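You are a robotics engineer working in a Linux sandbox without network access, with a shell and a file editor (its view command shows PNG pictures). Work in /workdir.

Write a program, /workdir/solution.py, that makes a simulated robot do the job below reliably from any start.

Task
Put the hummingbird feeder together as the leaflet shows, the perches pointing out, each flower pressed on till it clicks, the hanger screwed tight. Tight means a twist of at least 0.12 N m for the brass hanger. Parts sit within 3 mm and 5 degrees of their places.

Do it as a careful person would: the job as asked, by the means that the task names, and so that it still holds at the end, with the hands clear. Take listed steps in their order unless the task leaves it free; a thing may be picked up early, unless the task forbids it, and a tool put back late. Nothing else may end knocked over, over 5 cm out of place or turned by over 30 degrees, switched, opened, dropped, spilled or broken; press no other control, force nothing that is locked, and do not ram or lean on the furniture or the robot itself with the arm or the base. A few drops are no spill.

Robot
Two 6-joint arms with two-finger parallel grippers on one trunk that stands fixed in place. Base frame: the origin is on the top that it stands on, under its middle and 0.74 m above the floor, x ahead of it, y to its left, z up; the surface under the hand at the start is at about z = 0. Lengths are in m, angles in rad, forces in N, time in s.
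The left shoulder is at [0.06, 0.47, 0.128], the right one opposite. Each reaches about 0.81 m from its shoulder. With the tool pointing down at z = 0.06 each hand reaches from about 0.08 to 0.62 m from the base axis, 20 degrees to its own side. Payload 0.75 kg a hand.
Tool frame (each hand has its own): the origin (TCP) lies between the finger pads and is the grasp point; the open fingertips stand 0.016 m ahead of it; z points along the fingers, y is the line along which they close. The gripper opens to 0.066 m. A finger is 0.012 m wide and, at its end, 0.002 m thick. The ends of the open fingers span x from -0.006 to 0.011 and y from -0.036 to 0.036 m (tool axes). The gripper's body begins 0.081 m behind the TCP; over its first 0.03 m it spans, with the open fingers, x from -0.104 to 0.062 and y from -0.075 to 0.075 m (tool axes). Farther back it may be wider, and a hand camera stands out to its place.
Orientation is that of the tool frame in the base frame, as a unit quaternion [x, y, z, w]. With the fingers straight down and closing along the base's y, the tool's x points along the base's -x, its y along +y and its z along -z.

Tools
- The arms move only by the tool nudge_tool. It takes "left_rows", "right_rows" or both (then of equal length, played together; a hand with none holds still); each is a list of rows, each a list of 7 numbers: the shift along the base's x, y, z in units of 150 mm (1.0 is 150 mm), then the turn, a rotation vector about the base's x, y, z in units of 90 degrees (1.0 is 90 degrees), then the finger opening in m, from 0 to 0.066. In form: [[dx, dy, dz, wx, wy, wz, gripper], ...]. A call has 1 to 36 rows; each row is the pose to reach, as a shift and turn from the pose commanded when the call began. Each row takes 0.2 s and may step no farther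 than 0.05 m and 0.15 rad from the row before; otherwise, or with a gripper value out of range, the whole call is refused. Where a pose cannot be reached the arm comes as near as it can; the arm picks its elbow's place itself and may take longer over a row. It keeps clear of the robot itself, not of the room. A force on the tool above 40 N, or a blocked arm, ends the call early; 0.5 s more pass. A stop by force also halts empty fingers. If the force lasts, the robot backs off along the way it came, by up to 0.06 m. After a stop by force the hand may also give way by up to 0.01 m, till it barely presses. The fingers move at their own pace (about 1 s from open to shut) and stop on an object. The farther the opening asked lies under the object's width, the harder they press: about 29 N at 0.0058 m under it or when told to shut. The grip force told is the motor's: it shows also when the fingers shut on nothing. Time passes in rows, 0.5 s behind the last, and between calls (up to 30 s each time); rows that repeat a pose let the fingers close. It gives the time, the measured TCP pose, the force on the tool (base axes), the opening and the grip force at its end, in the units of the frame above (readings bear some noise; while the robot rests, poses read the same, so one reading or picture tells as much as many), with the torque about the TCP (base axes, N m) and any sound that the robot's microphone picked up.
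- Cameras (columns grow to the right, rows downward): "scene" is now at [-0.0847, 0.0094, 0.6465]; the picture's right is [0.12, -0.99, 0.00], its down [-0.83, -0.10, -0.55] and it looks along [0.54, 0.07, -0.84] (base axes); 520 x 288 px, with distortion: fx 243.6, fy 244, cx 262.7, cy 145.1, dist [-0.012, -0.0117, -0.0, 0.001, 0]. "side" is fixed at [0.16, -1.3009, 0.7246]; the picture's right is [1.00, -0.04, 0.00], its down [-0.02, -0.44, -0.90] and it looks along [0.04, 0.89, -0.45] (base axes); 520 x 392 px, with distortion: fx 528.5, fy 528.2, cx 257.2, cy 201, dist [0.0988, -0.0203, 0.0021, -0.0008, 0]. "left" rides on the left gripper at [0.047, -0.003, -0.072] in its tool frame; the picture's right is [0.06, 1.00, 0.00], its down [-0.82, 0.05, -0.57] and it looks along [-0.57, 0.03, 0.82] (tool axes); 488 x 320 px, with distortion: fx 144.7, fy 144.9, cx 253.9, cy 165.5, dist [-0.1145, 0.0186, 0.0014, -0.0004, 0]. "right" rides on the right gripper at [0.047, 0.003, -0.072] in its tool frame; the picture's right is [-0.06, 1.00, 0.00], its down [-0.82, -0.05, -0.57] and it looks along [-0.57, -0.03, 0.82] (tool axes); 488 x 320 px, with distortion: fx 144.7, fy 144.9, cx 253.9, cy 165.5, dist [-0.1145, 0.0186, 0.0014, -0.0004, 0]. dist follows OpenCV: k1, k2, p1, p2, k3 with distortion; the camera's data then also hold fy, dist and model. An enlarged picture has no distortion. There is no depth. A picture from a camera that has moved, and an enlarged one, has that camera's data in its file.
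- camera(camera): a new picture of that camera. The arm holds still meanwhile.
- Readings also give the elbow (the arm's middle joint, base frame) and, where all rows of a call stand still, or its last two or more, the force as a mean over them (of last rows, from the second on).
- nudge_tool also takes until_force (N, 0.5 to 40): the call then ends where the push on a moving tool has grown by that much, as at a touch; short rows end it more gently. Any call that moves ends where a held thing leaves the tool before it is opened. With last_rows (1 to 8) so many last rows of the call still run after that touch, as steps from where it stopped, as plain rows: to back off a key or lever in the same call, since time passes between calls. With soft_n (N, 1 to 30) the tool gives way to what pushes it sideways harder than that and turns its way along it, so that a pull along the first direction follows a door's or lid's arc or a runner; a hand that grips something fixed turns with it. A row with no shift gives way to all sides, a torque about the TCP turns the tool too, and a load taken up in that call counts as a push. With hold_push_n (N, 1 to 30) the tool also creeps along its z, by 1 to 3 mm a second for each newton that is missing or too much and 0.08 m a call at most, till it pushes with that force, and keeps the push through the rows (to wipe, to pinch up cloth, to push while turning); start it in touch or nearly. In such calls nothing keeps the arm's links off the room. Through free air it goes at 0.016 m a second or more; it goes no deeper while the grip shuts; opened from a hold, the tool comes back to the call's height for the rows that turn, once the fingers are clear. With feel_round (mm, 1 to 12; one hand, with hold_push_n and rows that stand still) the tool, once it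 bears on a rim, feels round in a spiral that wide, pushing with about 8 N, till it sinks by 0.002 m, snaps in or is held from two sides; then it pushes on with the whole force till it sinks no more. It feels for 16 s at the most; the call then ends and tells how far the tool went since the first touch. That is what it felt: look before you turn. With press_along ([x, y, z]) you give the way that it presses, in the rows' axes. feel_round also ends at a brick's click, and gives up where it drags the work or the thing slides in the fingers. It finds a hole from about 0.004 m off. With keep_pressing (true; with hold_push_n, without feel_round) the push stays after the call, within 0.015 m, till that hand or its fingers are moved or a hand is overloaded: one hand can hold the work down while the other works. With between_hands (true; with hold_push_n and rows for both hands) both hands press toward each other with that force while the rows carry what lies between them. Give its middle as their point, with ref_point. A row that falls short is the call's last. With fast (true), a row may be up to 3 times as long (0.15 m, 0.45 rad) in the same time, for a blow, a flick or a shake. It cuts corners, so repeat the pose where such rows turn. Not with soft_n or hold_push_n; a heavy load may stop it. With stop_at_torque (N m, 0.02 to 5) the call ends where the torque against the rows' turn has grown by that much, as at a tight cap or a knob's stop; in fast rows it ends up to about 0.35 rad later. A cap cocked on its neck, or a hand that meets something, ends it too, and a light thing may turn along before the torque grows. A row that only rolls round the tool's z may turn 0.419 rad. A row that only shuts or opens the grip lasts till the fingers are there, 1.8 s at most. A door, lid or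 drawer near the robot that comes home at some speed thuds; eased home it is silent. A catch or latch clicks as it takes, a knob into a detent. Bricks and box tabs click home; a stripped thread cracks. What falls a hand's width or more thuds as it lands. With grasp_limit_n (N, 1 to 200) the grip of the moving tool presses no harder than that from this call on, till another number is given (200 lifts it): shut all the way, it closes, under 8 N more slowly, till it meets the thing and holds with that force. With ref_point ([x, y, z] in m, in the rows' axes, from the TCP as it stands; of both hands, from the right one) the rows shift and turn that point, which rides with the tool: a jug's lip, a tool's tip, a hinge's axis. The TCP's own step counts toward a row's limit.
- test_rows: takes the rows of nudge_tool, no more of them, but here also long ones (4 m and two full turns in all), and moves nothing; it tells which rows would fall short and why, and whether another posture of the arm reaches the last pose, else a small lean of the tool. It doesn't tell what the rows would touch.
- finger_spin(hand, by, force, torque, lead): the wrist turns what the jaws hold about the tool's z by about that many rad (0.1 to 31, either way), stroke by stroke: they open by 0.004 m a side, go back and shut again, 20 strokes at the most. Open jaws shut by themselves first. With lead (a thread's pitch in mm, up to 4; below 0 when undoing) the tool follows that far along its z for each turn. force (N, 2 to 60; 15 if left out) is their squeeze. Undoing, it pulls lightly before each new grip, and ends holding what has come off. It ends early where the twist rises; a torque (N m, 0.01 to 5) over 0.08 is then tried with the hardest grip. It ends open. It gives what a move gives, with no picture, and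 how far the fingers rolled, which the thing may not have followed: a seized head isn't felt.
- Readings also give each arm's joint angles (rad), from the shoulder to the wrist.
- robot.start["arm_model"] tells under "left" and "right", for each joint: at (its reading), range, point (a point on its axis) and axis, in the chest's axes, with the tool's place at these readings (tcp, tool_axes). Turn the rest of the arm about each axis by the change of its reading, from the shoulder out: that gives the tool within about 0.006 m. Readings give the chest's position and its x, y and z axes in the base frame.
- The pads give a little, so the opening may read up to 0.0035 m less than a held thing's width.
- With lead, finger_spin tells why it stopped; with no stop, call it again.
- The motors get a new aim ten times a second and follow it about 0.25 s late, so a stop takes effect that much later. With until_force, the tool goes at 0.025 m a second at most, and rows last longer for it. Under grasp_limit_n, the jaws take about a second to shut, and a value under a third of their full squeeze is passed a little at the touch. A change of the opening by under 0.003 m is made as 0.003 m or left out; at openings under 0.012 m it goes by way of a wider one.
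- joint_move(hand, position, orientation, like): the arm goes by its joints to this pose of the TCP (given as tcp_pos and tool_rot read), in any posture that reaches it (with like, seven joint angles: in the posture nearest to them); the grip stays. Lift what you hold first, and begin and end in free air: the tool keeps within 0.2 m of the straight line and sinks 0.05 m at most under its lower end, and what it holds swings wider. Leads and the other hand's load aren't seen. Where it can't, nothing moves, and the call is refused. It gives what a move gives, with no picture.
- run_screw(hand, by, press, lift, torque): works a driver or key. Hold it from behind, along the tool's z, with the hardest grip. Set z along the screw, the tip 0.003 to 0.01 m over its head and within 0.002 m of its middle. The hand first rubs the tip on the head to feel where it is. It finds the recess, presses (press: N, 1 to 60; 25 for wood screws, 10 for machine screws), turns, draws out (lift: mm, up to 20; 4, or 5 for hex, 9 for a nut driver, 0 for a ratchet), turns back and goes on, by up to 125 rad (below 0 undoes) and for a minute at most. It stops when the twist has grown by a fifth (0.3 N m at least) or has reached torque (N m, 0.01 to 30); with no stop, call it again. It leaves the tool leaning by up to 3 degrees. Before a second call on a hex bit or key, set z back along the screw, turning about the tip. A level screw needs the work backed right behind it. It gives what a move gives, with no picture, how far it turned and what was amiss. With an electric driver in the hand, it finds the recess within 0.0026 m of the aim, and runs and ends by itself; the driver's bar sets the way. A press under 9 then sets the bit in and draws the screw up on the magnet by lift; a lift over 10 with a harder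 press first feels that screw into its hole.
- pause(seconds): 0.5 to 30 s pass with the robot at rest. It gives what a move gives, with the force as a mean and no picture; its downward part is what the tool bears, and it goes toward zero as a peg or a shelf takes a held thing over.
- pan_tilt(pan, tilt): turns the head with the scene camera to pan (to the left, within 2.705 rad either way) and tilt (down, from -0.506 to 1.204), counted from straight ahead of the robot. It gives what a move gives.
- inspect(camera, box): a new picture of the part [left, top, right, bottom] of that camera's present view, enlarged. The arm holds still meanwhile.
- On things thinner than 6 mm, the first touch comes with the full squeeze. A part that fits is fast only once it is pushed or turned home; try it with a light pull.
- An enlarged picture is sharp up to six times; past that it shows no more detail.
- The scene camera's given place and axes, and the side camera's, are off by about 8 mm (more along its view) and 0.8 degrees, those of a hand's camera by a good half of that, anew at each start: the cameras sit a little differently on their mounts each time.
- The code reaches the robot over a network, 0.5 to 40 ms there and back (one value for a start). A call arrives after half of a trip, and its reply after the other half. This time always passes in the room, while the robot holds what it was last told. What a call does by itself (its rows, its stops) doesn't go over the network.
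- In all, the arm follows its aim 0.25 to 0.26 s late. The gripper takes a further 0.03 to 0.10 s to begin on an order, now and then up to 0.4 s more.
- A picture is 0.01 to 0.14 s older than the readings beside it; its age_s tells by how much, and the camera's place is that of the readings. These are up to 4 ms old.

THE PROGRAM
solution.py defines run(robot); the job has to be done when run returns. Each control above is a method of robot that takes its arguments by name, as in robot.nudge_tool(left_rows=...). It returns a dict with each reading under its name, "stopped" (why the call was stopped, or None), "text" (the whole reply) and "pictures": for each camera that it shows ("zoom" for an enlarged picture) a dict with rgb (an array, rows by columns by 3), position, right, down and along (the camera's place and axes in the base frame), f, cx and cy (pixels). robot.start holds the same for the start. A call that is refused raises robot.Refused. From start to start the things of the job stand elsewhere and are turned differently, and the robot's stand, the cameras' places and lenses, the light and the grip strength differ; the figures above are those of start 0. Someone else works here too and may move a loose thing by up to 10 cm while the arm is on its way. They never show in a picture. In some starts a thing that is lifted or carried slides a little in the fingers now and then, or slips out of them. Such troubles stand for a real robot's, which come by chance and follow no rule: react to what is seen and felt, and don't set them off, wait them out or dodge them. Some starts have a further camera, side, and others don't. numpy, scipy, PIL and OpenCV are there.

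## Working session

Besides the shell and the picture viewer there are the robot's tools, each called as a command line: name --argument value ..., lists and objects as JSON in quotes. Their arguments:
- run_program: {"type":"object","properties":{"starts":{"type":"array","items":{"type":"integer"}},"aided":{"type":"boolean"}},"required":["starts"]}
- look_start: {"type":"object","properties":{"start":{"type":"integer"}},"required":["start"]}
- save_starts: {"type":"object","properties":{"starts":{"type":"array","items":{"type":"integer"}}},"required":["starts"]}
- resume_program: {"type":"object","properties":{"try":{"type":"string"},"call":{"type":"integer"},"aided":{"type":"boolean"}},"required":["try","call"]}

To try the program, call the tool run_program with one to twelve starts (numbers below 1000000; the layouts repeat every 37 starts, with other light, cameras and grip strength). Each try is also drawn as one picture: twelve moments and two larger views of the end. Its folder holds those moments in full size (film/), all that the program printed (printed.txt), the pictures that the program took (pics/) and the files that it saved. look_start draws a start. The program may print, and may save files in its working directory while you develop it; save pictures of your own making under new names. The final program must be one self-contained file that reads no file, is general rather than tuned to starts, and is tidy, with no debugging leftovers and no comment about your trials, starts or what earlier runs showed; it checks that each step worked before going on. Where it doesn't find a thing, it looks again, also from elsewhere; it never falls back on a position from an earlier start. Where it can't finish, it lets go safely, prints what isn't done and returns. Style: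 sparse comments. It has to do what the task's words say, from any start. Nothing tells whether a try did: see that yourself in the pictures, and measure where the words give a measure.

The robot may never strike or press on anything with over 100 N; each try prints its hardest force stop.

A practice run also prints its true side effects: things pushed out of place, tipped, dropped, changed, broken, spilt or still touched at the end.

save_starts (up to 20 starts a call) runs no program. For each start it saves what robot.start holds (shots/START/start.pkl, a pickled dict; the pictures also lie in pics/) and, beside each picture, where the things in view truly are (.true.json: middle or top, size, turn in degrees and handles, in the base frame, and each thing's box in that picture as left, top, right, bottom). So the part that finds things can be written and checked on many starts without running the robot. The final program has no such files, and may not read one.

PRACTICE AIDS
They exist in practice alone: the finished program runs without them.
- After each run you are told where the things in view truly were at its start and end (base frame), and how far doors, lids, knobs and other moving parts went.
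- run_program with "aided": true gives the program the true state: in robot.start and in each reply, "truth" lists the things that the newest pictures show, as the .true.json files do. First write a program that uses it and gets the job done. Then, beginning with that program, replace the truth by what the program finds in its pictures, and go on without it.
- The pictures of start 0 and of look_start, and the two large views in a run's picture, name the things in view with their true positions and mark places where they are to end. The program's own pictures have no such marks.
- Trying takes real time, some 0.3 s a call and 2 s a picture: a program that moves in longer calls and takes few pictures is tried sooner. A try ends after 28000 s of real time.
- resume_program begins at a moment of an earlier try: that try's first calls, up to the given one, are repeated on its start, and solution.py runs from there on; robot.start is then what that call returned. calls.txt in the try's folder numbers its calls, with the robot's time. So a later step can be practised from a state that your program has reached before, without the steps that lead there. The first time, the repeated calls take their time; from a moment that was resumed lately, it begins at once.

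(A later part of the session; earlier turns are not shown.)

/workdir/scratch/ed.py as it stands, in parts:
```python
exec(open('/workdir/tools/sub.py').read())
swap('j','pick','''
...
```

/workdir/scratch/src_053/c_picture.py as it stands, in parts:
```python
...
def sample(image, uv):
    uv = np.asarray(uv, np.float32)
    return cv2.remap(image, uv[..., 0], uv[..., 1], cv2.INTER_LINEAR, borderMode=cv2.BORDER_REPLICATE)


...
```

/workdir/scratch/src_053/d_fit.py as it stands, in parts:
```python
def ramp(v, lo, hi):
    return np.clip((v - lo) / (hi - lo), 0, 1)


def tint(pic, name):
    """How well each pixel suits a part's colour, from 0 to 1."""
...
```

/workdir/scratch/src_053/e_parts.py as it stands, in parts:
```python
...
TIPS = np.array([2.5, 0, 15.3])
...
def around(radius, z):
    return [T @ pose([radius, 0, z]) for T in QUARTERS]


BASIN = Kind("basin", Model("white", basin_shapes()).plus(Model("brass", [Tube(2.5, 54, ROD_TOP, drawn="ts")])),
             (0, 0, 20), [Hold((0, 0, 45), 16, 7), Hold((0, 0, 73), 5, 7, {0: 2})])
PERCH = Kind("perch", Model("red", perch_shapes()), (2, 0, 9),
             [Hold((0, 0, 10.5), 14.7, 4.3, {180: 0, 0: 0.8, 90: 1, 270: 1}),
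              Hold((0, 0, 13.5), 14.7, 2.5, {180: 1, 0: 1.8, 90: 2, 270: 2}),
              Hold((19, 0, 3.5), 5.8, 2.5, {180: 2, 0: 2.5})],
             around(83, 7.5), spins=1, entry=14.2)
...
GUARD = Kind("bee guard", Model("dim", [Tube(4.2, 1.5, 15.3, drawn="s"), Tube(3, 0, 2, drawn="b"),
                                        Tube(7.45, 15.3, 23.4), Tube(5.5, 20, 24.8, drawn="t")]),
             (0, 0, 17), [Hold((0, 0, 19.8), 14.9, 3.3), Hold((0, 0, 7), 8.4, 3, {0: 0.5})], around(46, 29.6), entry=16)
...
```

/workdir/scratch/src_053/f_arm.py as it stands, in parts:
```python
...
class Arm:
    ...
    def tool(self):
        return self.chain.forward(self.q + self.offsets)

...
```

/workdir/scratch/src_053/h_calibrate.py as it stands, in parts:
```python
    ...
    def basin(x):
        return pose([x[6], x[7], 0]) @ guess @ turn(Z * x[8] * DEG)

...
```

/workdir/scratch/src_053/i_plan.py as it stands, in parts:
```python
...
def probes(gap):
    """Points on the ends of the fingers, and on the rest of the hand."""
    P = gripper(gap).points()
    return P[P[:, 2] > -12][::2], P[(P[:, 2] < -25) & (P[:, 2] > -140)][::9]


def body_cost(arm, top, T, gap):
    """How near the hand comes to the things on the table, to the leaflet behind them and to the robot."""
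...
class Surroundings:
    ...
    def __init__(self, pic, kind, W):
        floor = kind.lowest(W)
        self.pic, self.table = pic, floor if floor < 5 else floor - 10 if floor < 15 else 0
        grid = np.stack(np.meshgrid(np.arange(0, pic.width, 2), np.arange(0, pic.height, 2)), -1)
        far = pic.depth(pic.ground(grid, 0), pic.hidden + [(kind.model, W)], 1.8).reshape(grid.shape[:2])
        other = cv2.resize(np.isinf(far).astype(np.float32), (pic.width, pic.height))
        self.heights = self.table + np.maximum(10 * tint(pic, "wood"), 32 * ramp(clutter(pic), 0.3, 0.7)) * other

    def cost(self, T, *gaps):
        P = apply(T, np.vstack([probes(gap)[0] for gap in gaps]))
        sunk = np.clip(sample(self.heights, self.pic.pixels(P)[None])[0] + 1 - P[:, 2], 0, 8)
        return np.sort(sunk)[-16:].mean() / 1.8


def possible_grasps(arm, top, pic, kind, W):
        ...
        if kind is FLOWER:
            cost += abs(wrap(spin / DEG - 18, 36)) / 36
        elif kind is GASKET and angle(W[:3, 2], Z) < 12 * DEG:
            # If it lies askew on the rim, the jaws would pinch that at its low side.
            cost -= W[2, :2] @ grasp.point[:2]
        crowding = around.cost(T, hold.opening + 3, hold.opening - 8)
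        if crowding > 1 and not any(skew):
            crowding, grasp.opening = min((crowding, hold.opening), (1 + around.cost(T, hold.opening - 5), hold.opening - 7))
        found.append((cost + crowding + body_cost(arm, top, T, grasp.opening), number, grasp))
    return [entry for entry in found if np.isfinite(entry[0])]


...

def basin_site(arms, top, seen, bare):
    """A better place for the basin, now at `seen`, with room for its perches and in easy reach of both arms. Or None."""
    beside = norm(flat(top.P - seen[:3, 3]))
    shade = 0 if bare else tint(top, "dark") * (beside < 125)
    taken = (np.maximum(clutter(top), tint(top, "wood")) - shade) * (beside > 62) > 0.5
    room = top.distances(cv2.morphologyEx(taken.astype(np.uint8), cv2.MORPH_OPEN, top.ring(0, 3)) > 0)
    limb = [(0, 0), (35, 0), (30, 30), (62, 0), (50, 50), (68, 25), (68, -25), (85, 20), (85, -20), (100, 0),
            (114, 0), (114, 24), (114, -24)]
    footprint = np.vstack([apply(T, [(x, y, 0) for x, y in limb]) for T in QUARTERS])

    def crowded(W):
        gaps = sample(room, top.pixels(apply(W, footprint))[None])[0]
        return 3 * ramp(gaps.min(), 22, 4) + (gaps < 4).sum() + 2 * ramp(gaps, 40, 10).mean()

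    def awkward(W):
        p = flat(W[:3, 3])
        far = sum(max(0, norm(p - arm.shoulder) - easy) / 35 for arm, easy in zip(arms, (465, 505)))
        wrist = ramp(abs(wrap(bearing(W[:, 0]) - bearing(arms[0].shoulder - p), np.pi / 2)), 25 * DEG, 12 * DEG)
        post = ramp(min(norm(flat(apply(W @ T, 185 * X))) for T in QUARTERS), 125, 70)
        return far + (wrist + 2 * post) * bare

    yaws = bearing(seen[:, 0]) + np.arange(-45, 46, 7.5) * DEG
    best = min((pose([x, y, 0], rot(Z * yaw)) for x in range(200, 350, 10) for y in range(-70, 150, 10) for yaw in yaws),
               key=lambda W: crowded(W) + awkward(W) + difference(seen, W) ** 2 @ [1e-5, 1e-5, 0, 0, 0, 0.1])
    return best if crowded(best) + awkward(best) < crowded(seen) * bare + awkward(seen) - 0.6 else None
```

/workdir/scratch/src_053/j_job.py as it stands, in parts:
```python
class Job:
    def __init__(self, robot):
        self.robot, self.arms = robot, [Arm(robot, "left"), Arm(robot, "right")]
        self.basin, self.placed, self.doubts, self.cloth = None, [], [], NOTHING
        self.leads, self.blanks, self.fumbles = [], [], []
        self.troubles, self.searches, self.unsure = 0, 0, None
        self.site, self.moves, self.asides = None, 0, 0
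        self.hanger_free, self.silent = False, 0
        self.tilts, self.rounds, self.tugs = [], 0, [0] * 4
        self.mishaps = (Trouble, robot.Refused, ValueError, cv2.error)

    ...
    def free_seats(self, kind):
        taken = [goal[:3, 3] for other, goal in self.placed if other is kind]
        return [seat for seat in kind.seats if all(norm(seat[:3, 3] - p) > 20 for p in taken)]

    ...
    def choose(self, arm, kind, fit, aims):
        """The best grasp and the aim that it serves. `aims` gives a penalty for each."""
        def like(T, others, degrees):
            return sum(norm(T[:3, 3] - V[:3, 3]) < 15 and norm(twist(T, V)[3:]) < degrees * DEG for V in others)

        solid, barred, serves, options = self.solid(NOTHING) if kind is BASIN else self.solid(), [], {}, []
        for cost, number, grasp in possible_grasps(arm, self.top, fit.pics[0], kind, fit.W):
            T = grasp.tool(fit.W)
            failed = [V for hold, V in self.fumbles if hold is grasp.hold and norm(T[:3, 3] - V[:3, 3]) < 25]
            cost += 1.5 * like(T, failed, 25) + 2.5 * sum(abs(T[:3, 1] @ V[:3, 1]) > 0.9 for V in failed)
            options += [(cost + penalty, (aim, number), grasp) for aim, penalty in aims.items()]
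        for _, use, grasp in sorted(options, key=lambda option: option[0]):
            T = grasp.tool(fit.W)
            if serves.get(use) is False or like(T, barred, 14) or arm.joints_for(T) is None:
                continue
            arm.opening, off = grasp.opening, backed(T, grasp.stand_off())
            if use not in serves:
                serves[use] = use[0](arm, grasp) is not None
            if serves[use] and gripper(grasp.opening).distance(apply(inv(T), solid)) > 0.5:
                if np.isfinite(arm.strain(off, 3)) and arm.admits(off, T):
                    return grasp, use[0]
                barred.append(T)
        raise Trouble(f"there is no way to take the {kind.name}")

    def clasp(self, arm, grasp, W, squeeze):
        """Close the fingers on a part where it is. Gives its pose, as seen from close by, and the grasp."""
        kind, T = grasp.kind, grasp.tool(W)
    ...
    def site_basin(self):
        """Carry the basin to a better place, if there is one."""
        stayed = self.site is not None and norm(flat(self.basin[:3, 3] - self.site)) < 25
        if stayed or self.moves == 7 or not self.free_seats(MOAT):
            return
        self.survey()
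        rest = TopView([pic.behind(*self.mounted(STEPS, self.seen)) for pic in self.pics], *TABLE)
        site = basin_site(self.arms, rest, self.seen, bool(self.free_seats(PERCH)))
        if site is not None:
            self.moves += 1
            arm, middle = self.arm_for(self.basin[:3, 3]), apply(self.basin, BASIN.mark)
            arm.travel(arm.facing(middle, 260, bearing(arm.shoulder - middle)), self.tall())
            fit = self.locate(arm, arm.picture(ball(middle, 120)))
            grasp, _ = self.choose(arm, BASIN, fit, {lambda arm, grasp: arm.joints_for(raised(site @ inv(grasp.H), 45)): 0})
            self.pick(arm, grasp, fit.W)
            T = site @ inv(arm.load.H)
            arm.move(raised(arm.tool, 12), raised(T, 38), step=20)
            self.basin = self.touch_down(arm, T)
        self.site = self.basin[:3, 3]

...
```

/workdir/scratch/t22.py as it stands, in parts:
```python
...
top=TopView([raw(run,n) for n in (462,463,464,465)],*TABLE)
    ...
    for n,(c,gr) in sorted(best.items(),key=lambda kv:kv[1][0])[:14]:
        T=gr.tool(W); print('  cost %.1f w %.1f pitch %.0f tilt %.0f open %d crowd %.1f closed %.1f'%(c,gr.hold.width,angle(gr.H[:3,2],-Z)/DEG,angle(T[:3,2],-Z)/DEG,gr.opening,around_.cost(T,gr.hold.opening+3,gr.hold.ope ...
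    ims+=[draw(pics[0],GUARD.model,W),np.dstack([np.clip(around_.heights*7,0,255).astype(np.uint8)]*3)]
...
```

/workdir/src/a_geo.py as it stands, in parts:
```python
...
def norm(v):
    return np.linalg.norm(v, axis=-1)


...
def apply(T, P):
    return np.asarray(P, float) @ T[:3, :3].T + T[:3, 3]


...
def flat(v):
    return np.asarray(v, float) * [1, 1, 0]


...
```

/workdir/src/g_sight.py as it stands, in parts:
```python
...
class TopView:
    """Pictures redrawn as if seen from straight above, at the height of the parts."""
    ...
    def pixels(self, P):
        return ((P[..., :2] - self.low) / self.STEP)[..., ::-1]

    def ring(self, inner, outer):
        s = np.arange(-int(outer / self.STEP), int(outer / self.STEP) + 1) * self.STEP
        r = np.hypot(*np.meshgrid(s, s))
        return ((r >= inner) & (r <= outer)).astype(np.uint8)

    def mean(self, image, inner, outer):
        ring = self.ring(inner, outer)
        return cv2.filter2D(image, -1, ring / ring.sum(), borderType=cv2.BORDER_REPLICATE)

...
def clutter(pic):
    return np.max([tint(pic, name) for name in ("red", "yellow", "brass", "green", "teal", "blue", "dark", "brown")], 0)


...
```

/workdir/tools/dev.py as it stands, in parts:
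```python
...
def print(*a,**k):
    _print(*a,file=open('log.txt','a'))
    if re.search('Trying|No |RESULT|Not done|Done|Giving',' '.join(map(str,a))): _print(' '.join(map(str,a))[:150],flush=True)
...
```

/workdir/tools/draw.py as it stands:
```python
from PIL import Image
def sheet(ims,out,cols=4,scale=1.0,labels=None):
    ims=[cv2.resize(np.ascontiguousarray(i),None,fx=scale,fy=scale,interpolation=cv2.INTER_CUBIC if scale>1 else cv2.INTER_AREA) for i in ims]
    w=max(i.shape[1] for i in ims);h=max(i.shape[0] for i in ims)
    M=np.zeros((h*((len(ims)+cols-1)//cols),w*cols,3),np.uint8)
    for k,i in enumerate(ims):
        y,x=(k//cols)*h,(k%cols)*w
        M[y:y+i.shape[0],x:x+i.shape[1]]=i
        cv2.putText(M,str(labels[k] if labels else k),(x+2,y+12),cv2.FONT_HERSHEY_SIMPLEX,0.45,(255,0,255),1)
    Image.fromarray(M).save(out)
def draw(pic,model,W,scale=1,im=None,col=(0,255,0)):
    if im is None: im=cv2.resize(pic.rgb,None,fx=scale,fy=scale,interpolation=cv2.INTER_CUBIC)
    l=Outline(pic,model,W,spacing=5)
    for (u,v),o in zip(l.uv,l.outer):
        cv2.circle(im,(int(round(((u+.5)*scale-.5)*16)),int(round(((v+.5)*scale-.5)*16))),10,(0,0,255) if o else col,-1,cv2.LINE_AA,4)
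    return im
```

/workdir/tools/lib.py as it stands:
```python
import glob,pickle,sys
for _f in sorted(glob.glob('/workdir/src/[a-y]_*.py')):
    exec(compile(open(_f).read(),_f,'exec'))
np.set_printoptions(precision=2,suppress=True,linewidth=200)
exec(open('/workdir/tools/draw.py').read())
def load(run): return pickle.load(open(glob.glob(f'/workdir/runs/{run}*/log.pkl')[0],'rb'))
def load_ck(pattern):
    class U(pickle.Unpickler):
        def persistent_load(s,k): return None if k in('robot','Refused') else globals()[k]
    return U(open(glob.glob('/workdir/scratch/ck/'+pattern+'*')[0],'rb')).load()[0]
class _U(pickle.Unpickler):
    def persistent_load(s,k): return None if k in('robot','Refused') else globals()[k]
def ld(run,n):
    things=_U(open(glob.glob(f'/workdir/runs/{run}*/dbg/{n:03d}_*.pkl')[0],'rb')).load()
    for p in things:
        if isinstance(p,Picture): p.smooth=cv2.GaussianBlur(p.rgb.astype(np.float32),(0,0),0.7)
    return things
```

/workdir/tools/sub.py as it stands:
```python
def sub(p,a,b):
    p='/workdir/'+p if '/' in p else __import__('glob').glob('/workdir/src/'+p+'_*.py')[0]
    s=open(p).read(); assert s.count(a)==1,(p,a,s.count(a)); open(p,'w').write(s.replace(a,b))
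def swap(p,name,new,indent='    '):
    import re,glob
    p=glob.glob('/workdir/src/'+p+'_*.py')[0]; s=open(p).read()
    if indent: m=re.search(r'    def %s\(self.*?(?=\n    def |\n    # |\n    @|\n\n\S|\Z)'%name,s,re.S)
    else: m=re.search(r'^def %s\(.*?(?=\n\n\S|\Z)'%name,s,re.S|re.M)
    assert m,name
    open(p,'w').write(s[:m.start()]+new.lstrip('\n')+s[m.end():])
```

View /workdir/scratch/a.png

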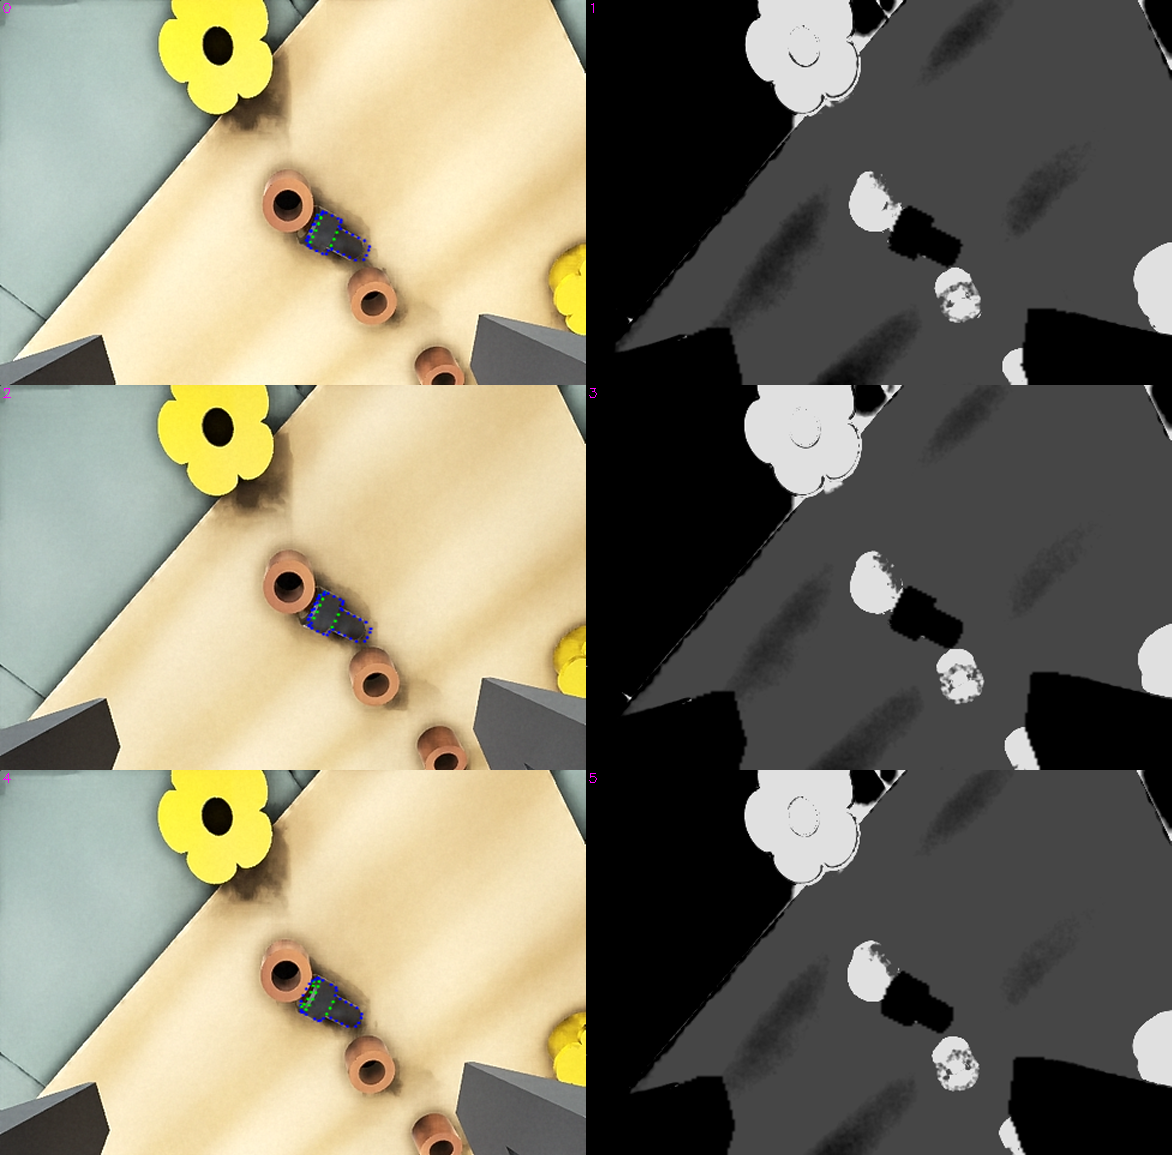

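```bash
cd /workdir && python3 - <<'EOF'
exec(open('tools/sub.py').read())
sub('i','''        self.heights = self.table + np.maximum(10 * tint(pic, "wood"), 32 * ramp(clutter(pic), 0.3, 0.7)) * other
''','''        self.heights = self.table + np.maximum(10 * tint(pic, "wood"), 32 * ramp(clutter(pic), 0.3, 0.7)) * other
        self.sleeves = self.table + 25 * ramp(tint(pic, "brown"), 0.3, 0.7) * other
''')
sub('i','''    def cost(self, T, *gaps):
        P = apply(T, np.vstack([probes(gap)[0] for gap in gaps]))
        sunk = np.clip(sample(self.heights, self.pic.pixels(P)[None])[0] + 1 - P[:, 2], 0, 8)
        return np.sort(sunk)[-16:].mean() / 1.8
''','''    def cost(self, T, *gaps, heights=None):
        P = apply(T, np.vstack([probes(gap)[0] for gap in gaps]))
        tops = sample(self.heights if heights is None else heights, self.pic.pixels(P)[None])[0]
        return np.sort(np.clip(tops + 1 - P[:, 2], 0, 8))[-16:].mean() / 1.8

    def pinch(self, T, width):
        """The cost of having one of the board's sleeves between the jaws, by which the board would be lifted."""
        return 3 * self.cost(T, round(width) - 3, round(width / 2), heights=self.sleeves)
''')
sub('i','''        found.append((cost + crowding + body_cost(arm, top, T, grasp.opening), number, grasp))
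''','''        cost += crowding + around.pinch(T, hold.width) + body_cost(arm, top, T, grasp.opening)
        found.append((cost, number, grasp))
''')
sub('i','''def basin_site(arms, top, seen, bare):
    """A better place for the basin, now at `seen`, with room for its perches and in easy reach of both arms. Or None."""
''','''def basin_site(arms, top, seen, bare, shunned):
    """A better place for the basin, now at `seen`, or None. It needs room for its perches and easy reach of both arms."""
''')
sub('i','''        return far + (wrist + 2 * post) * bare
''','''        return far + (wrist + 2 * post) * bare + sum(5 * ramp(norm(p - at), 130, 85) for at in shunned)
''')
sub('j','''        self.site, self.moves, self.asides = None, 0, 0
''','''        self.site, self.moves, self.asides, self.hemmed = None, 0, 0, []
''')
sub('j','''                barred.append(T)
        raise Trouble''','''                barred.append(T)
        point = apply(fit.W, kind.mark)
        if not kind.wide and kind is not BASIN and point[2] < 20 and 70 < norm(flat(point - self.basin[:3, 3])) < 115:
            self.site, self.hemmed = None, [flat(point)]
        raise Trouble''')
sub('j','''        site = basin_site(self.arms, rest, self.seen, bool(self.free_seats(PERCH)))
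''','''        site, self.hemmed = basin_site(self.arms, rest, self.seen, bool(self.free_seats(PERCH)), self.hemmed), []
''')
EOF
python3 - <<'EOF'
exec(open('/workdir/tools/lib.py').read()); print(BASIN.wide)
EOF
sed -i 's/closed %.1f/pinch %.1f/; s/around_.cost(T,round(gr.hold.width-2))/around_.pinch(T,gr.hold.width)/; s/\[:14\]/[:40]/' scratch/t22.py; python3 scratch/t22.py
```

```text
True
451 1.035004946962041 [ 248.82 -182.76   20.73] 98.24446496524963
  cost 3.1 w 14.9 pitch 72 tilt 26 open 27 crowd 0.2 pinch 0.0
  cost 3.1 w 14.9 pitch 84 tilt 14 open 27 crowd 0.0 pinch 0.0
  cost 3.4 w 14.9 pitch 96 tilt 2 open 27 crowd 0.0 pinch 0.0
  cost 3.6 w 14.9 pitch 60 tilt 38 open 27 crowd 0.7 pinch 0.3
  cost 3.7 w 14.9 pitch 96 tilt 2 open 27 crowd 0.0 pinch 0.2
  cost 3.7 w 8.4 pitch 84 tilt 14 open 20 crowd 0.0 pinch 0.0
  cost 3.9 w 14.9 pitch 108 tilt 10 open 27 crowd 0.0 pinch 0.0
  cost 4.0 w 14.9 pitch 108 tilt 10 open 27 crowd 0.0 pinch 0.0
  cost 4.0 w 8.4 pitch 96 tilt 2 open 20 crowd 0.0 pinch 0.0
  cost 4.5 w 8.4 pitch 84 tilt 14 open 20 crowd 0.8 pinch 0.0
  cost 4.5 w 14.9 pitch 120 tilt 22 open 27 crowd 0.0 pinch 0.0
  cost 4.5 w 8.4 pitch 108 tilt 10 open 20 crowd 0.1 pinch 0.0
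  cost 4.6 w 14.9 pitch 120 tilt 22 open 27 crowd 0.2 pinch 0.0
  cost 4.6 w 14.9 pitch 84 tilt 14 open 27 crowd 0.1 pinch 1.4
  cost 5.2 w 8.4 pitch 96 tilt 2 open 20 crowd 1.3 pinch 0.0
  cost 5.2 w 8.4 pitch 120 tilt 22 open 20 crowd 0.2 pinch 0.0
  cost 5.4 w 14.9 pitch 132 tilt 34 open 27 crowd 0.3 pinch 0.0
  cost 5.5 w 14.9 pitch 132 tilt 34 open 27 crowd 0.5 pinch 0.1
  cost 6.0 w 8.4 pitch 108 tilt 10 open 20 crowd 1.6 pinch 0.0
  cost 6.3 w 8.4 pitch 132 tilt 34 open 20 crowd 0.8 pinch 0.0
  cost 6.4 w 14.9 pitch 48 tilt 50 open 27 crowd 0.8 pinch 0.3
  cost 6.7 w 14.9 pitch 72 tilt 26 open 27 crowd 0.6 pinch 3.2
  cost 6.7 w 8.4 pitch 120 tilt 22 open 13 crowd 2.0 pinch 0.0
  cost 7.3 w 8.4 pitch 132 tilt 34 open 13 crowd 2.6 pinch 0.0
  cost 8.2 w 14.9 pitch 144 tilt 46 open 27 crowd 0.6 pinch 0.5
  cost 8.4 w 8.4 pitch 144 tilt 46 open 20 crowd 0.9 pinch 0.0
  cost 8.7 w 14.9 pitch 60 tilt 48 open 27 crowd 1.4 pinch 3.5
  cost 10.9 w 14.9 pitch 144 tilt 46 open 27 crowd 1.0 pinch 1.5
  cost 11.2 w 8.4 pitch 144 tilt 46 open 13 crowd 2.4 pinch 0.0
  cost 18.3 w 14.9 pitch 48 tilt 50 open 27 crowd 1.1 pinch 4.8
473 1.0668645212314023 [ 249.29 -182.82   20.63] 98.01185644483594
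  cost 3.0 w 14.9 pitch 72 tilt 26 open 27 crowd 0.1 pinch 0.0
  cost 3.1 w 14.9 pitch 84 tilt 14 open 27 crowd 0.0 pinch 0.0
  cost 3.4 w 14.9 pitch 96 tilt 2 open 27 crowd 0.0 pinch 0.0
  cost 3.5 w 14.9 pitch 96 tilt 2 open 27 crowd 0.0 pinch 0.0
  cost 3.7 w 14.9 pitch 60 tilt 38 open 27 crowd 0.4 pinch 0.7
  cost 3.7 w 8.4 pitch 84 tilt 14 open 20 crowd 0.0 pinch 0.0
  cost 3.9 w 14.9 pitch 108 tilt 10 open 27 crowd 0.0 pinch 0.0
  cost 3.9 w 14.9 pitch 84 tilt 14 open 27 crowd 0.0 pinch 0.7
  cost 4.0 w 14.9 pitch 108 tilt 10 open 27 crowd 0.0 pinch 0.0
  cost 4.0 w 8.4 pitch 96 tilt 2 open 20 crowd 0.0 pinch 0.0
  cost 4.2 w 8.4 pitch 84 tilt 14 open 20 crowd 0.7 pinch 0.0
  cost 4.5 w 8.4 pitch 108 tilt 10 open 20 crowd 0.0 pinch 0.0
  cost 4.5 w 14.9 pitch 120 tilt 22 open 27 crowd 0.0 pinch 0.0
  cost 4.6 w 14.9 pitch 120 tilt 22 open 27 crowd 0.2 pinch 0.0
  cost 5.1 w 8.4 pitch 96 tilt 2 open 20 crowd 1.3 pinch 0.0
  cost 5.2 w 8.4 pitch 120 tilt 22 open 20 crowd 0.2 pinch 0.0
  cost 5.3 w 14.9 pitch 72 tilt 30 open 27 crowd 0.3 pinch 1.6
  cost 5.4 w 14.9 pitch 132 tilt 34 open 27 crowd 0.3 pinch 0.0
  cost 5.6 w 14.9 pitch 132 tilt 34 open 27 crowd 0.6 pinch 0.1
  cost 6.0 w 8.4 pitch 108 tilt 10 open 20 crowd 1.6 pinch 0.0
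  cost 6.5 w 8.4 pitch 132 tilt 34 open 20 crowd 0.9 pinch 0.0
  cost 6.8 w 8.4 pitch 120 tilt 22 open 13 crowd 2.2 pinch 0.1
  cost 7.6 w 14.9 pitch 48 tilt 50 open 27 crowd 0.6 pinch 1.9
  cost 8.1 w 8.4 pitch 132 tilt 34 open 13 crowd 2.7 pinch 0.8
  cost 8.1 w 14.9 pitch 60 tilt 48 open 27 crowd 1.4 pinch 3.0
  cost 8.3 w 14.9 pitch 144 tilt 46 open 27 crowd 0.6 pinch 0.4
  cost 9.7 w 8.4 pitch 144 tilt 46 open 13 crowd 1.5 pinch 0.8
  cost 10.1 w 14.9 pitch 144 tilt 48 open 27 crowd 0.6 pinch 0.7
  cost 12.5 w 8.4 pitch 144 tilt 46 open 13 crowd 3.2 pinch 0.9
  cost 18.7 w 14.9 pitch 48 tilt 52 open 27 crowd 1.9 pinch 3.8
564 1.1525625306006373 [ 251.09 -183.18   17.14] 88.89941891935875
  cost 2.7 w 14.9 pitch 72 tilt 17 open 27 crowd 0.0 pinch 0.0
  cost 3.0 w 14.9 pitch 84 tilt 5 open 27 crowd 0.0 pinch 0.0
  cost 3.2 w 14.9 pitch 84 tilt 5 open 27 crowd 0.1 pinch 0.0
  cost 3.4 w 14.9 pitch 96 tilt 7 open 27 crowd 0.0 pinch 0.0
  cost 3.5 w 14.9 pitch 72 tilt 17 open 27 crowd 0.0 pinch 0.6
  cost 3.5 w 14.9 pitch 96 tilt 7 open 27 crowd 0.0 pinch 0.0
  cost 3.7 w 8.4 pitch 84 tilt 5 open 20 crowd 0.1 pinch 0.0
  cost 4.0 w 14.9 pitch 108 tilt 19 open 27 crowd 0.0 pinch 0.0
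  cost 4.0 w 8.4 pitch 84 tilt 5 open 20 crowd 0.5 pinch 0.0
  cost 4.1 w 14.9 pitch 108 tilt 19 open 27 crowd 0.0 pinch 0.0
  cost 4.1 w 14.9 pitch 60 tilt 29 open 27 crowd 0.0 pinch 1.7
  cost 4.3 w 8.4 pitch 96 tilt 7 open 20 crowd 0.3 pinch 0.0
  cost 4.6 w 14.9 pitch 120 tilt 31 open 27 crowd 0.0 pinch 0.0
  cost 4.9 w 14.9 pitch 120 tilt 31 open 27 crowd 0.4 pinch 0.0
  cost 5.0 w 14.9 pitch 48 tilt 41 open 27 crowd 0.1 pinch 2.3
  cost 5.1 w 8.4 pitch 108 tilt 19 open 20 crowd 0.5 pinch 0.0
  cost 5.3 w 8.4 pitch 96 tilt 7 open 20 crowd 1.4 pinch 0.0
  cost 5.9 w 14.9 pitch 60 tilt 41 open 27 crowd 0.5 pinch 1.7
  cost 6.4 w 8.4 pitch 120 tilt 34 open 20 crowd 0.6 pinch 0.1
  cost 6.4 w 14.9 pitch 132 tilt 43 open 27 crowd 0.3 pinch 0.0
  cost 6.6 w 8.4 pitch 108 tilt 24 open 13 crowd 1.7 pinch 0.0
  cost 7.6 w 8.4 pitch 120 tilt 34 open 13 crowd 1.9 pinch 0.5
  cost 8.0 w 14.9 pitch 132 tilt 45 open 27 crowd 0.5 pinch 0.2
  cost 10.0 w 8.4 pitch 132 tilt 43 open 13 crowd 1.6 pinch 2.1
  cost 10.4 w 14.9 pitch 144 tilt 56 open 27 crowd 0.1 pinch 0.0
  cost 11.4 w 14.9 pitch 36 tilt 53 open 27 crowd 0.2 pinch 5.5
  cost 12.8 w 14.9 pitch 48 tilt 49 open 27 crowd 1.0 pinch 2.6
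  cost 13.0 w 8.4 pitch 132 tilt 51 open 13 crowd 2.0 pinch 0.0
  cost 16.0 w 8.4 pitch 144 tilt 56 open 20 crowd 1.7 pinch 4.1
```

```bash
cd /workdir && cp scratch/src_053/i_plan.py /tmp/i_old.py && python3 - <<'EOF'
exec(open('tools/sub.py').read())
sub('i','''        self.sleeves = self.table + 25 * ramp(tint(pic, "brown"), 0.3, 0.7) * other
''','''        top = TopView([pic], W[:3, 3] - 60, W[:3, 3] + 60, self.table + 23)
        brown = top.mean(tint(top, "brown"), 3, 10)
        self.sleeves = top.P[(brown > 0.25) & (brown >= cv2.dilate(brown, top.ring(0, 24)))]
''')
sub('i','''    def cost(self, T, *gaps, heights=None):
        P = apply(T, np.vstack([probes(gap)[0] for gap in gaps]))
        tops = sample(self.heights if heights is None else heights, self.pic.pixels(P)[None])[0]
        return np.sort(np.clip(tops + 1 - P[:, 2], 0, 8))[-16:].mean() / 1.8

    def pinch(self, T, width):
        """The cost of having one of the board's sleeves between the jaws, by which the board would be lifted."""
        return 3 * self.cost(T, round(width) - 3, round(width / 2), heights=self.sleeves)
''','''    def cost(self, T, *gaps):
        P = apply(T, np.vstack([probes(gap)[0] for gap in gaps]))
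        sunk = np.clip(sample(self.heights, self.pic.pixels(P)[None])[0] + 1 - P[:, 2], 0, 8)
        return np.sort(sunk)[-16:].mean() / 1.8

    def pinch(self, T, width):
        """The cost of closing the jaws on one of the board's sleeves, by which they would lift the board."""
        P = apply(T, probes(round(width) - 4)[0])
        P = flat(P[P[:, 2] < self.table + 24])
        return 9 * ramp(min((norm(P - flat(at)).min(initial=99) for at in self.sleeves), default=99), 11.5, 7.5)
''')
EOF
cat >> scratch/t22.py <<'EOF'
EOF
sed -i 's/^    ims+=\[draw(pics\[0\],GUARD.model,W),.*/    im=draw(pics[0],GUARD.model,W); [draw(pics[0],Model("brown",[Tube(9,-13,3.5)]),pose(c),1,im) for c in around_.sleeves]; ims.append(im); print(around_.sleeves)/; s/\[:40\]/[:22]/; s/,2,1.2)/,3,1.0)/' scratch/t22.py; python3 scratch/t22.py
```

```text
451 1.035004946962041 [ 248.82 -182.76   20.73] 98.24446496524963
  cost 3.1 w 14.9 pitch 72 tilt 26 open 27 crowd 0.2 pinch 0.0
  cost 3.1 w 14.9 pitch 84 tilt 14 open 27 crowd 0.0 pinch 0.0
  cost 3.4 w 14.9 pitch 96 tilt 2 open 27 crowd 0.0 pinch 0.0
  cost 3.7 w 8.4 pitch 84 tilt 14 open 20 crowd 0.0 pinch 0.0
  cost 3.9 w 14.9 pitch 108 tilt 10 open 27 crowd 0.0 pinch 0.0
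  cost 4.0 w 14.9 pitch 108 tilt 10 open 27 crowd 0.0 pinch 0.0
  cost 4.0 w 8.4 pitch 96 tilt 2 open 20 crowd 0.0 pinch 0.0
  cost 4.2 w 14.9 pitch 60 tilt 41 open 27 crowd 1.1 pinch 0.0
  cost 4.3 w 14.9 pitch 96 tilt 15 open 27 crowd 0.1 pinch 0.0
  cost 4.5 w 8.4 pitch 84 tilt 14 open 20 crowd 0.8 pinch 0.0
  cost 4.5 w 14.9 pitch 120 tilt 22 open 27 crowd 0.0 pinch 0.0
  cost 4.5 w 8.4 pitch 108 tilt 10 open 20 crowd 0.1 pinch 0.0
  cost 4.6 w 14.9 pitch 120 tilt 22 open 27 crowd 0.2 pinch 0.0
  cost 5.2 w 8.4 pitch 96 tilt 2 open 20 crowd 1.3 pinch 0.0
  cost 5.2 w 8.4 pitch 120 tilt 22 open 20 crowd 0.2 pinch 0.0
  cost 5.4 w 14.9 pitch 132 tilt 34 open 27 crowd 0.3 pinch 0.0
  cost 5.5 w 14.9 pitch 132 tilt 34 open 27 crowd 0.5 pinch 0.0
  cost 6.0 w 8.4 pitch 108 tilt 10 open 20 crowd 1.6 pinch 0.0
  cost 6.0 w 14.9 pitch 84 tilt 47 open 27 crowd 0.5 pinch 0.4
  cost 6.3 w 8.4 pitch 132 tilt 34 open 20 crowd 0.8 pinch 0.0
  cost 6.7 w 8.4 pitch 120 tilt 22 open 13 crowd 2.0 pinch 0.0
  cost 8.8 w 8.4 pitch 132 tilt 36 open 13 crowd 2.2 pinch 1.0
[[ 257.82 -220.26   23.  ]
 [ 257.82 -169.26   23.  ]]
473 1.0668645212314023 [ 249.29 -182.82   20.63] 98.01185644483594
  cost 3.0 w 14.9 pitch 72 tilt 26 open 27 crowd 0.1 pinch 0.0
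  cost 3.1 w 14.9 pitch 84 tilt 14 open 27 crowd 0.0 pinch 0.0
  cost 3.4 w 14.9 pitch 96 tilt 2 open 27 crowd 0.0 pinch 0.0
  cost 3.7 w 8.4 pitch 84 tilt 14 open 20 crowd 0.0 pinch 0.0
  cost 3.9 w 14.9 pitch 108 tilt 10 open 27 crowd 0.0 pinch 0.0
  cost 4.0 w 14.9 pitch 108 tilt 10 open 27 crowd 0.0 pinch 0.0
  cost 4.0 w 8.4 pitch 96 tilt 2 open 20 crowd 0.0 pinch 0.0
  cost 4.2 w 14.9 pitch 96 tilt 15 open 27 crowd 0.0 pinch 0.0
  cost 4.2 w 14.9 pitch 60 tilt 41 open 27 crowd 1.1 pinch 0.0
  cost 4.2 w 8.4 pitch 84 tilt 14 open 20 crowd 0.7 pinch 0.0
  cost 4.5 w 8.4 pitch 108 tilt 10 open 20 crowd 0.0 pinch 0.0
  cost 4.5 w 14.9 pitch 120 tilt 22 open 27 crowd 0.0 pinch 0.0
  cost 4.6 w 14.9 pitch 120 tilt 22 open 27 crowd 0.2 pinch 0.0
  cost 5.1 w 8.4 pitch 96 tilt 2 open 20 crowd 1.3 pinch 0.0
  cost 5.2 w 8.4 pitch 120 tilt 22 open 20 crowd 0.2 pinch 0.0
  cost 5.4 w 14.9 pitch 132 tilt 34 open 27 crowd 0.3 pinch 0.0
  cost 5.5 w 14.9 pitch 132 tilt 34 open 27 crowd 0.6 pinch 0.0
  cost 6.0 w 8.4 pitch 108 tilt 10 open 20 crowd 1.6 pinch 0.0
  cost 6.2 w 14.9 pitch 84 tilt 47 open 27 crowd 0.5 pinch 0.6
  cost 6.4 w 8.4 pitch 132 tilt 34 open 20 crowd 0.9 pinch 0.0
  cost 6.7 w 8.4 pitch 120 tilt 22 open 13 crowd 2.2 pinch 0.0
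  cost 7.3 w 8.4 pitch 132 tilt 34 open 13 crowd 2.7 pinch 0.0
[[ 258.29 -220.32   23.  ]
 [ 259.79 -166.32   23.  ]]
564 1.1525625306006373 [ 251.09 -183.18   17.14] 88.89941891935875
  cost 2.5 w 14.9 pitch 60 tilt 29 open 27 crowd 0.0 pinch 0.0
  cost 2.7 w 14.9 pitch 72 tilt 17 open 27 crowd 0.0 pinch 0.0
  cost 3.6 w 14.9 pitch 84 tilt 5 open 27 crowd 0.0 pinch 0.6
  cost 3.7 w 8.4 pitch 84 tilt 5 open 20 crowd 0.1 pinch 0.0
  cost 4.0 w 8.4 pitch 84 tilt 5 open 20 crowd 0.5 pinch 0.0
  cost 4.2 w 14.9 pitch 108 tilt 19 open 27 crowd 0.0 pinch 0.2
  cost 4.3 w 8.4 pitch 96 tilt 7 open 20 crowd 0.3 pinch 0.0
  cost 4.7 w 14.9 pitch 120 tilt 31 open 27 crowd 0.0 pinch 0.1
  cost 4.9 w 14.9 pitch 96 tilt 7 open 27 crowd 0.0 pinch 1.5
  cost 5.1 w 8.4 pitch 108 tilt 19 open 20 crowd 0.5 pinch 0.0
  cost 5.2 w 14.9 pitch 48 tilt 49 open 20 crowd 2.0 pinch 0.0
  cost 5.3 w 8.4 pitch 96 tilt 7 open 20 crowd 1.4 pinch 0.0
  cost 5.7 w 14.9 pitch 108 tilt 19 open 27 crowd 0.0 pinch 1.8
  cost 6.2 w 8.4 pitch 120 tilt 31 open 20 crowd 1.0 pinch 0.0
  cost 6.3 w 14.9 pitch 96 tilt 45 open 27 crowd 0.0 pinch 0.9
  cost 6.4 w 14.9 pitch 132 tilt 43 open 27 crowd 0.3 pinch 0.0
  cost 6.4 w 8.4 pitch 108 tilt 19 open 20 crowd 2.0 pinch 0.0
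  cost 6.4 w 14.9 pitch 120 tilt 31 open 27 crowd 0.4 pinch 1.5
  cost 6.9 w 8.4 pitch 120 tilt 31 open 13 crowd 2.7 pinch 0.0
  cost 7.7 w 14.9 pitch 132 tilt 43 open 27 crowd 0.8 pinch 0.7
  cost 8.0 w 14.9 pitch 84 tilt 30 open 27 crowd 0.0 pinch 3.5
  cost 9.0 w 8.4 pitch 132 tilt 43 open 13 crowd 1.6 pinch 1.1
[[ 258.59 -219.18   23.  ]
 [ 260.09 -165.18   23.  ]]
```

View /workdir/scratch/a.png

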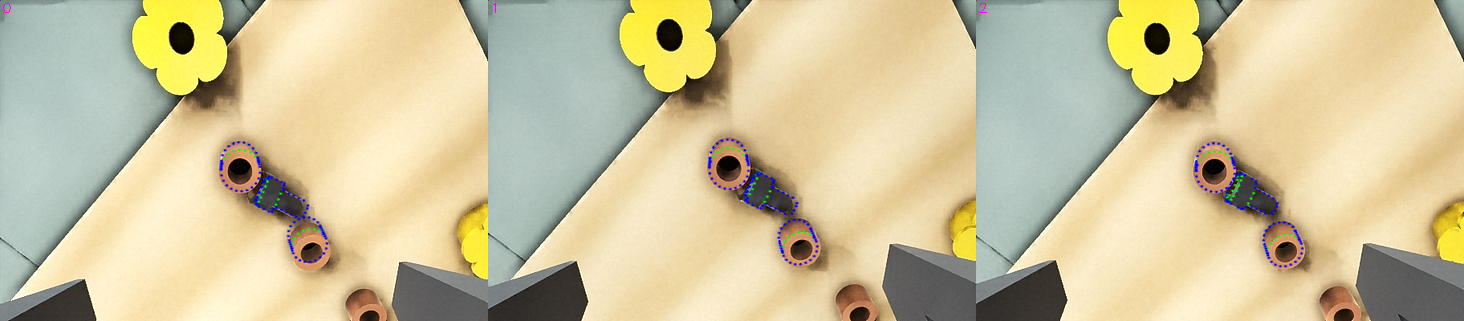

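```bash
cd /workdir && cat >> scratch/t22.py <<'EOF'
ims=[]
for n,(c,gr) in sorted(best.items(),key=lambda kv:kv[1][0])[:6]:
    T=gr.tool(W); P=apply(T,probes(round(gr.hold.width)-4)[0]); 
    print('%.1f'%c,T[:3,3],T[:3,2],apply(T,TIPS),[round(min(norm(flat(P[P[:,2]<h]-at)).min(initial=99) for at in around_.sleeves),1) for h in (20,24,27,30)])
    im=draw(pics[0],GUARD.model,W,2)
    for u,v in pics[0].pixels(P[P[:,2]<27]): cv2.circle(im,(int(u*2),int(v*2)),1,(255,0,0),-1)
    ims.append(im[250:550,350:700])
sheet(ims,'scratch/a.png',3,1.3)
EOF
python3 scratch/t22.py | tail -6
```

```text
2.5 [ 258.54 -205.37   29.23] [-0.15  0.46 -0.88] [ 256.88 -200.43   14.63] [np.float64(12.7), np.float64(12.1), np.float64(3.2), np.float64(3.2)]
2.7 [ 257.74 -202.98   29.73] [-0.09  0.28 -0.96] [ 257.08 -201.03   14.36] [np.float64(11.9), np.float64(11.9), np.float64(11.9), np.float64(4.6)]
3.6 [ 256.92 -200.55   29.69] [-0.03  0.08 -1.  ] [ 257.3  -201.68   14.23] [np.float64(11.2), np.float64(11.2), np.float64(11.2), np.float64(7.5)]
3.7 [ 254.44 -193.17   29.32] [-0.03  0.08 -1.  ] [ 253.24 -189.57   14.29] [np.float64(19.5), np.float64(19.5), np.float64(19.5), np.float64(18.4)]
4.0 [ 252.86 -188.45   29.74] [-0.03  0.08 -1.  ] [ 253.24 -189.57   14.29] [np.float64(19.5), np.float64(18.2), np.float64(17.6), np.float64(16.9)]
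4.2 [ 256.89 -200.46   29.68] [ 0.1  -0.31 -0.94] [ 257.73 -202.97   14.4 ] [np.float64(11.4), np.float64(11.4), np.float64(11.4), np.float64(11.4)]
```

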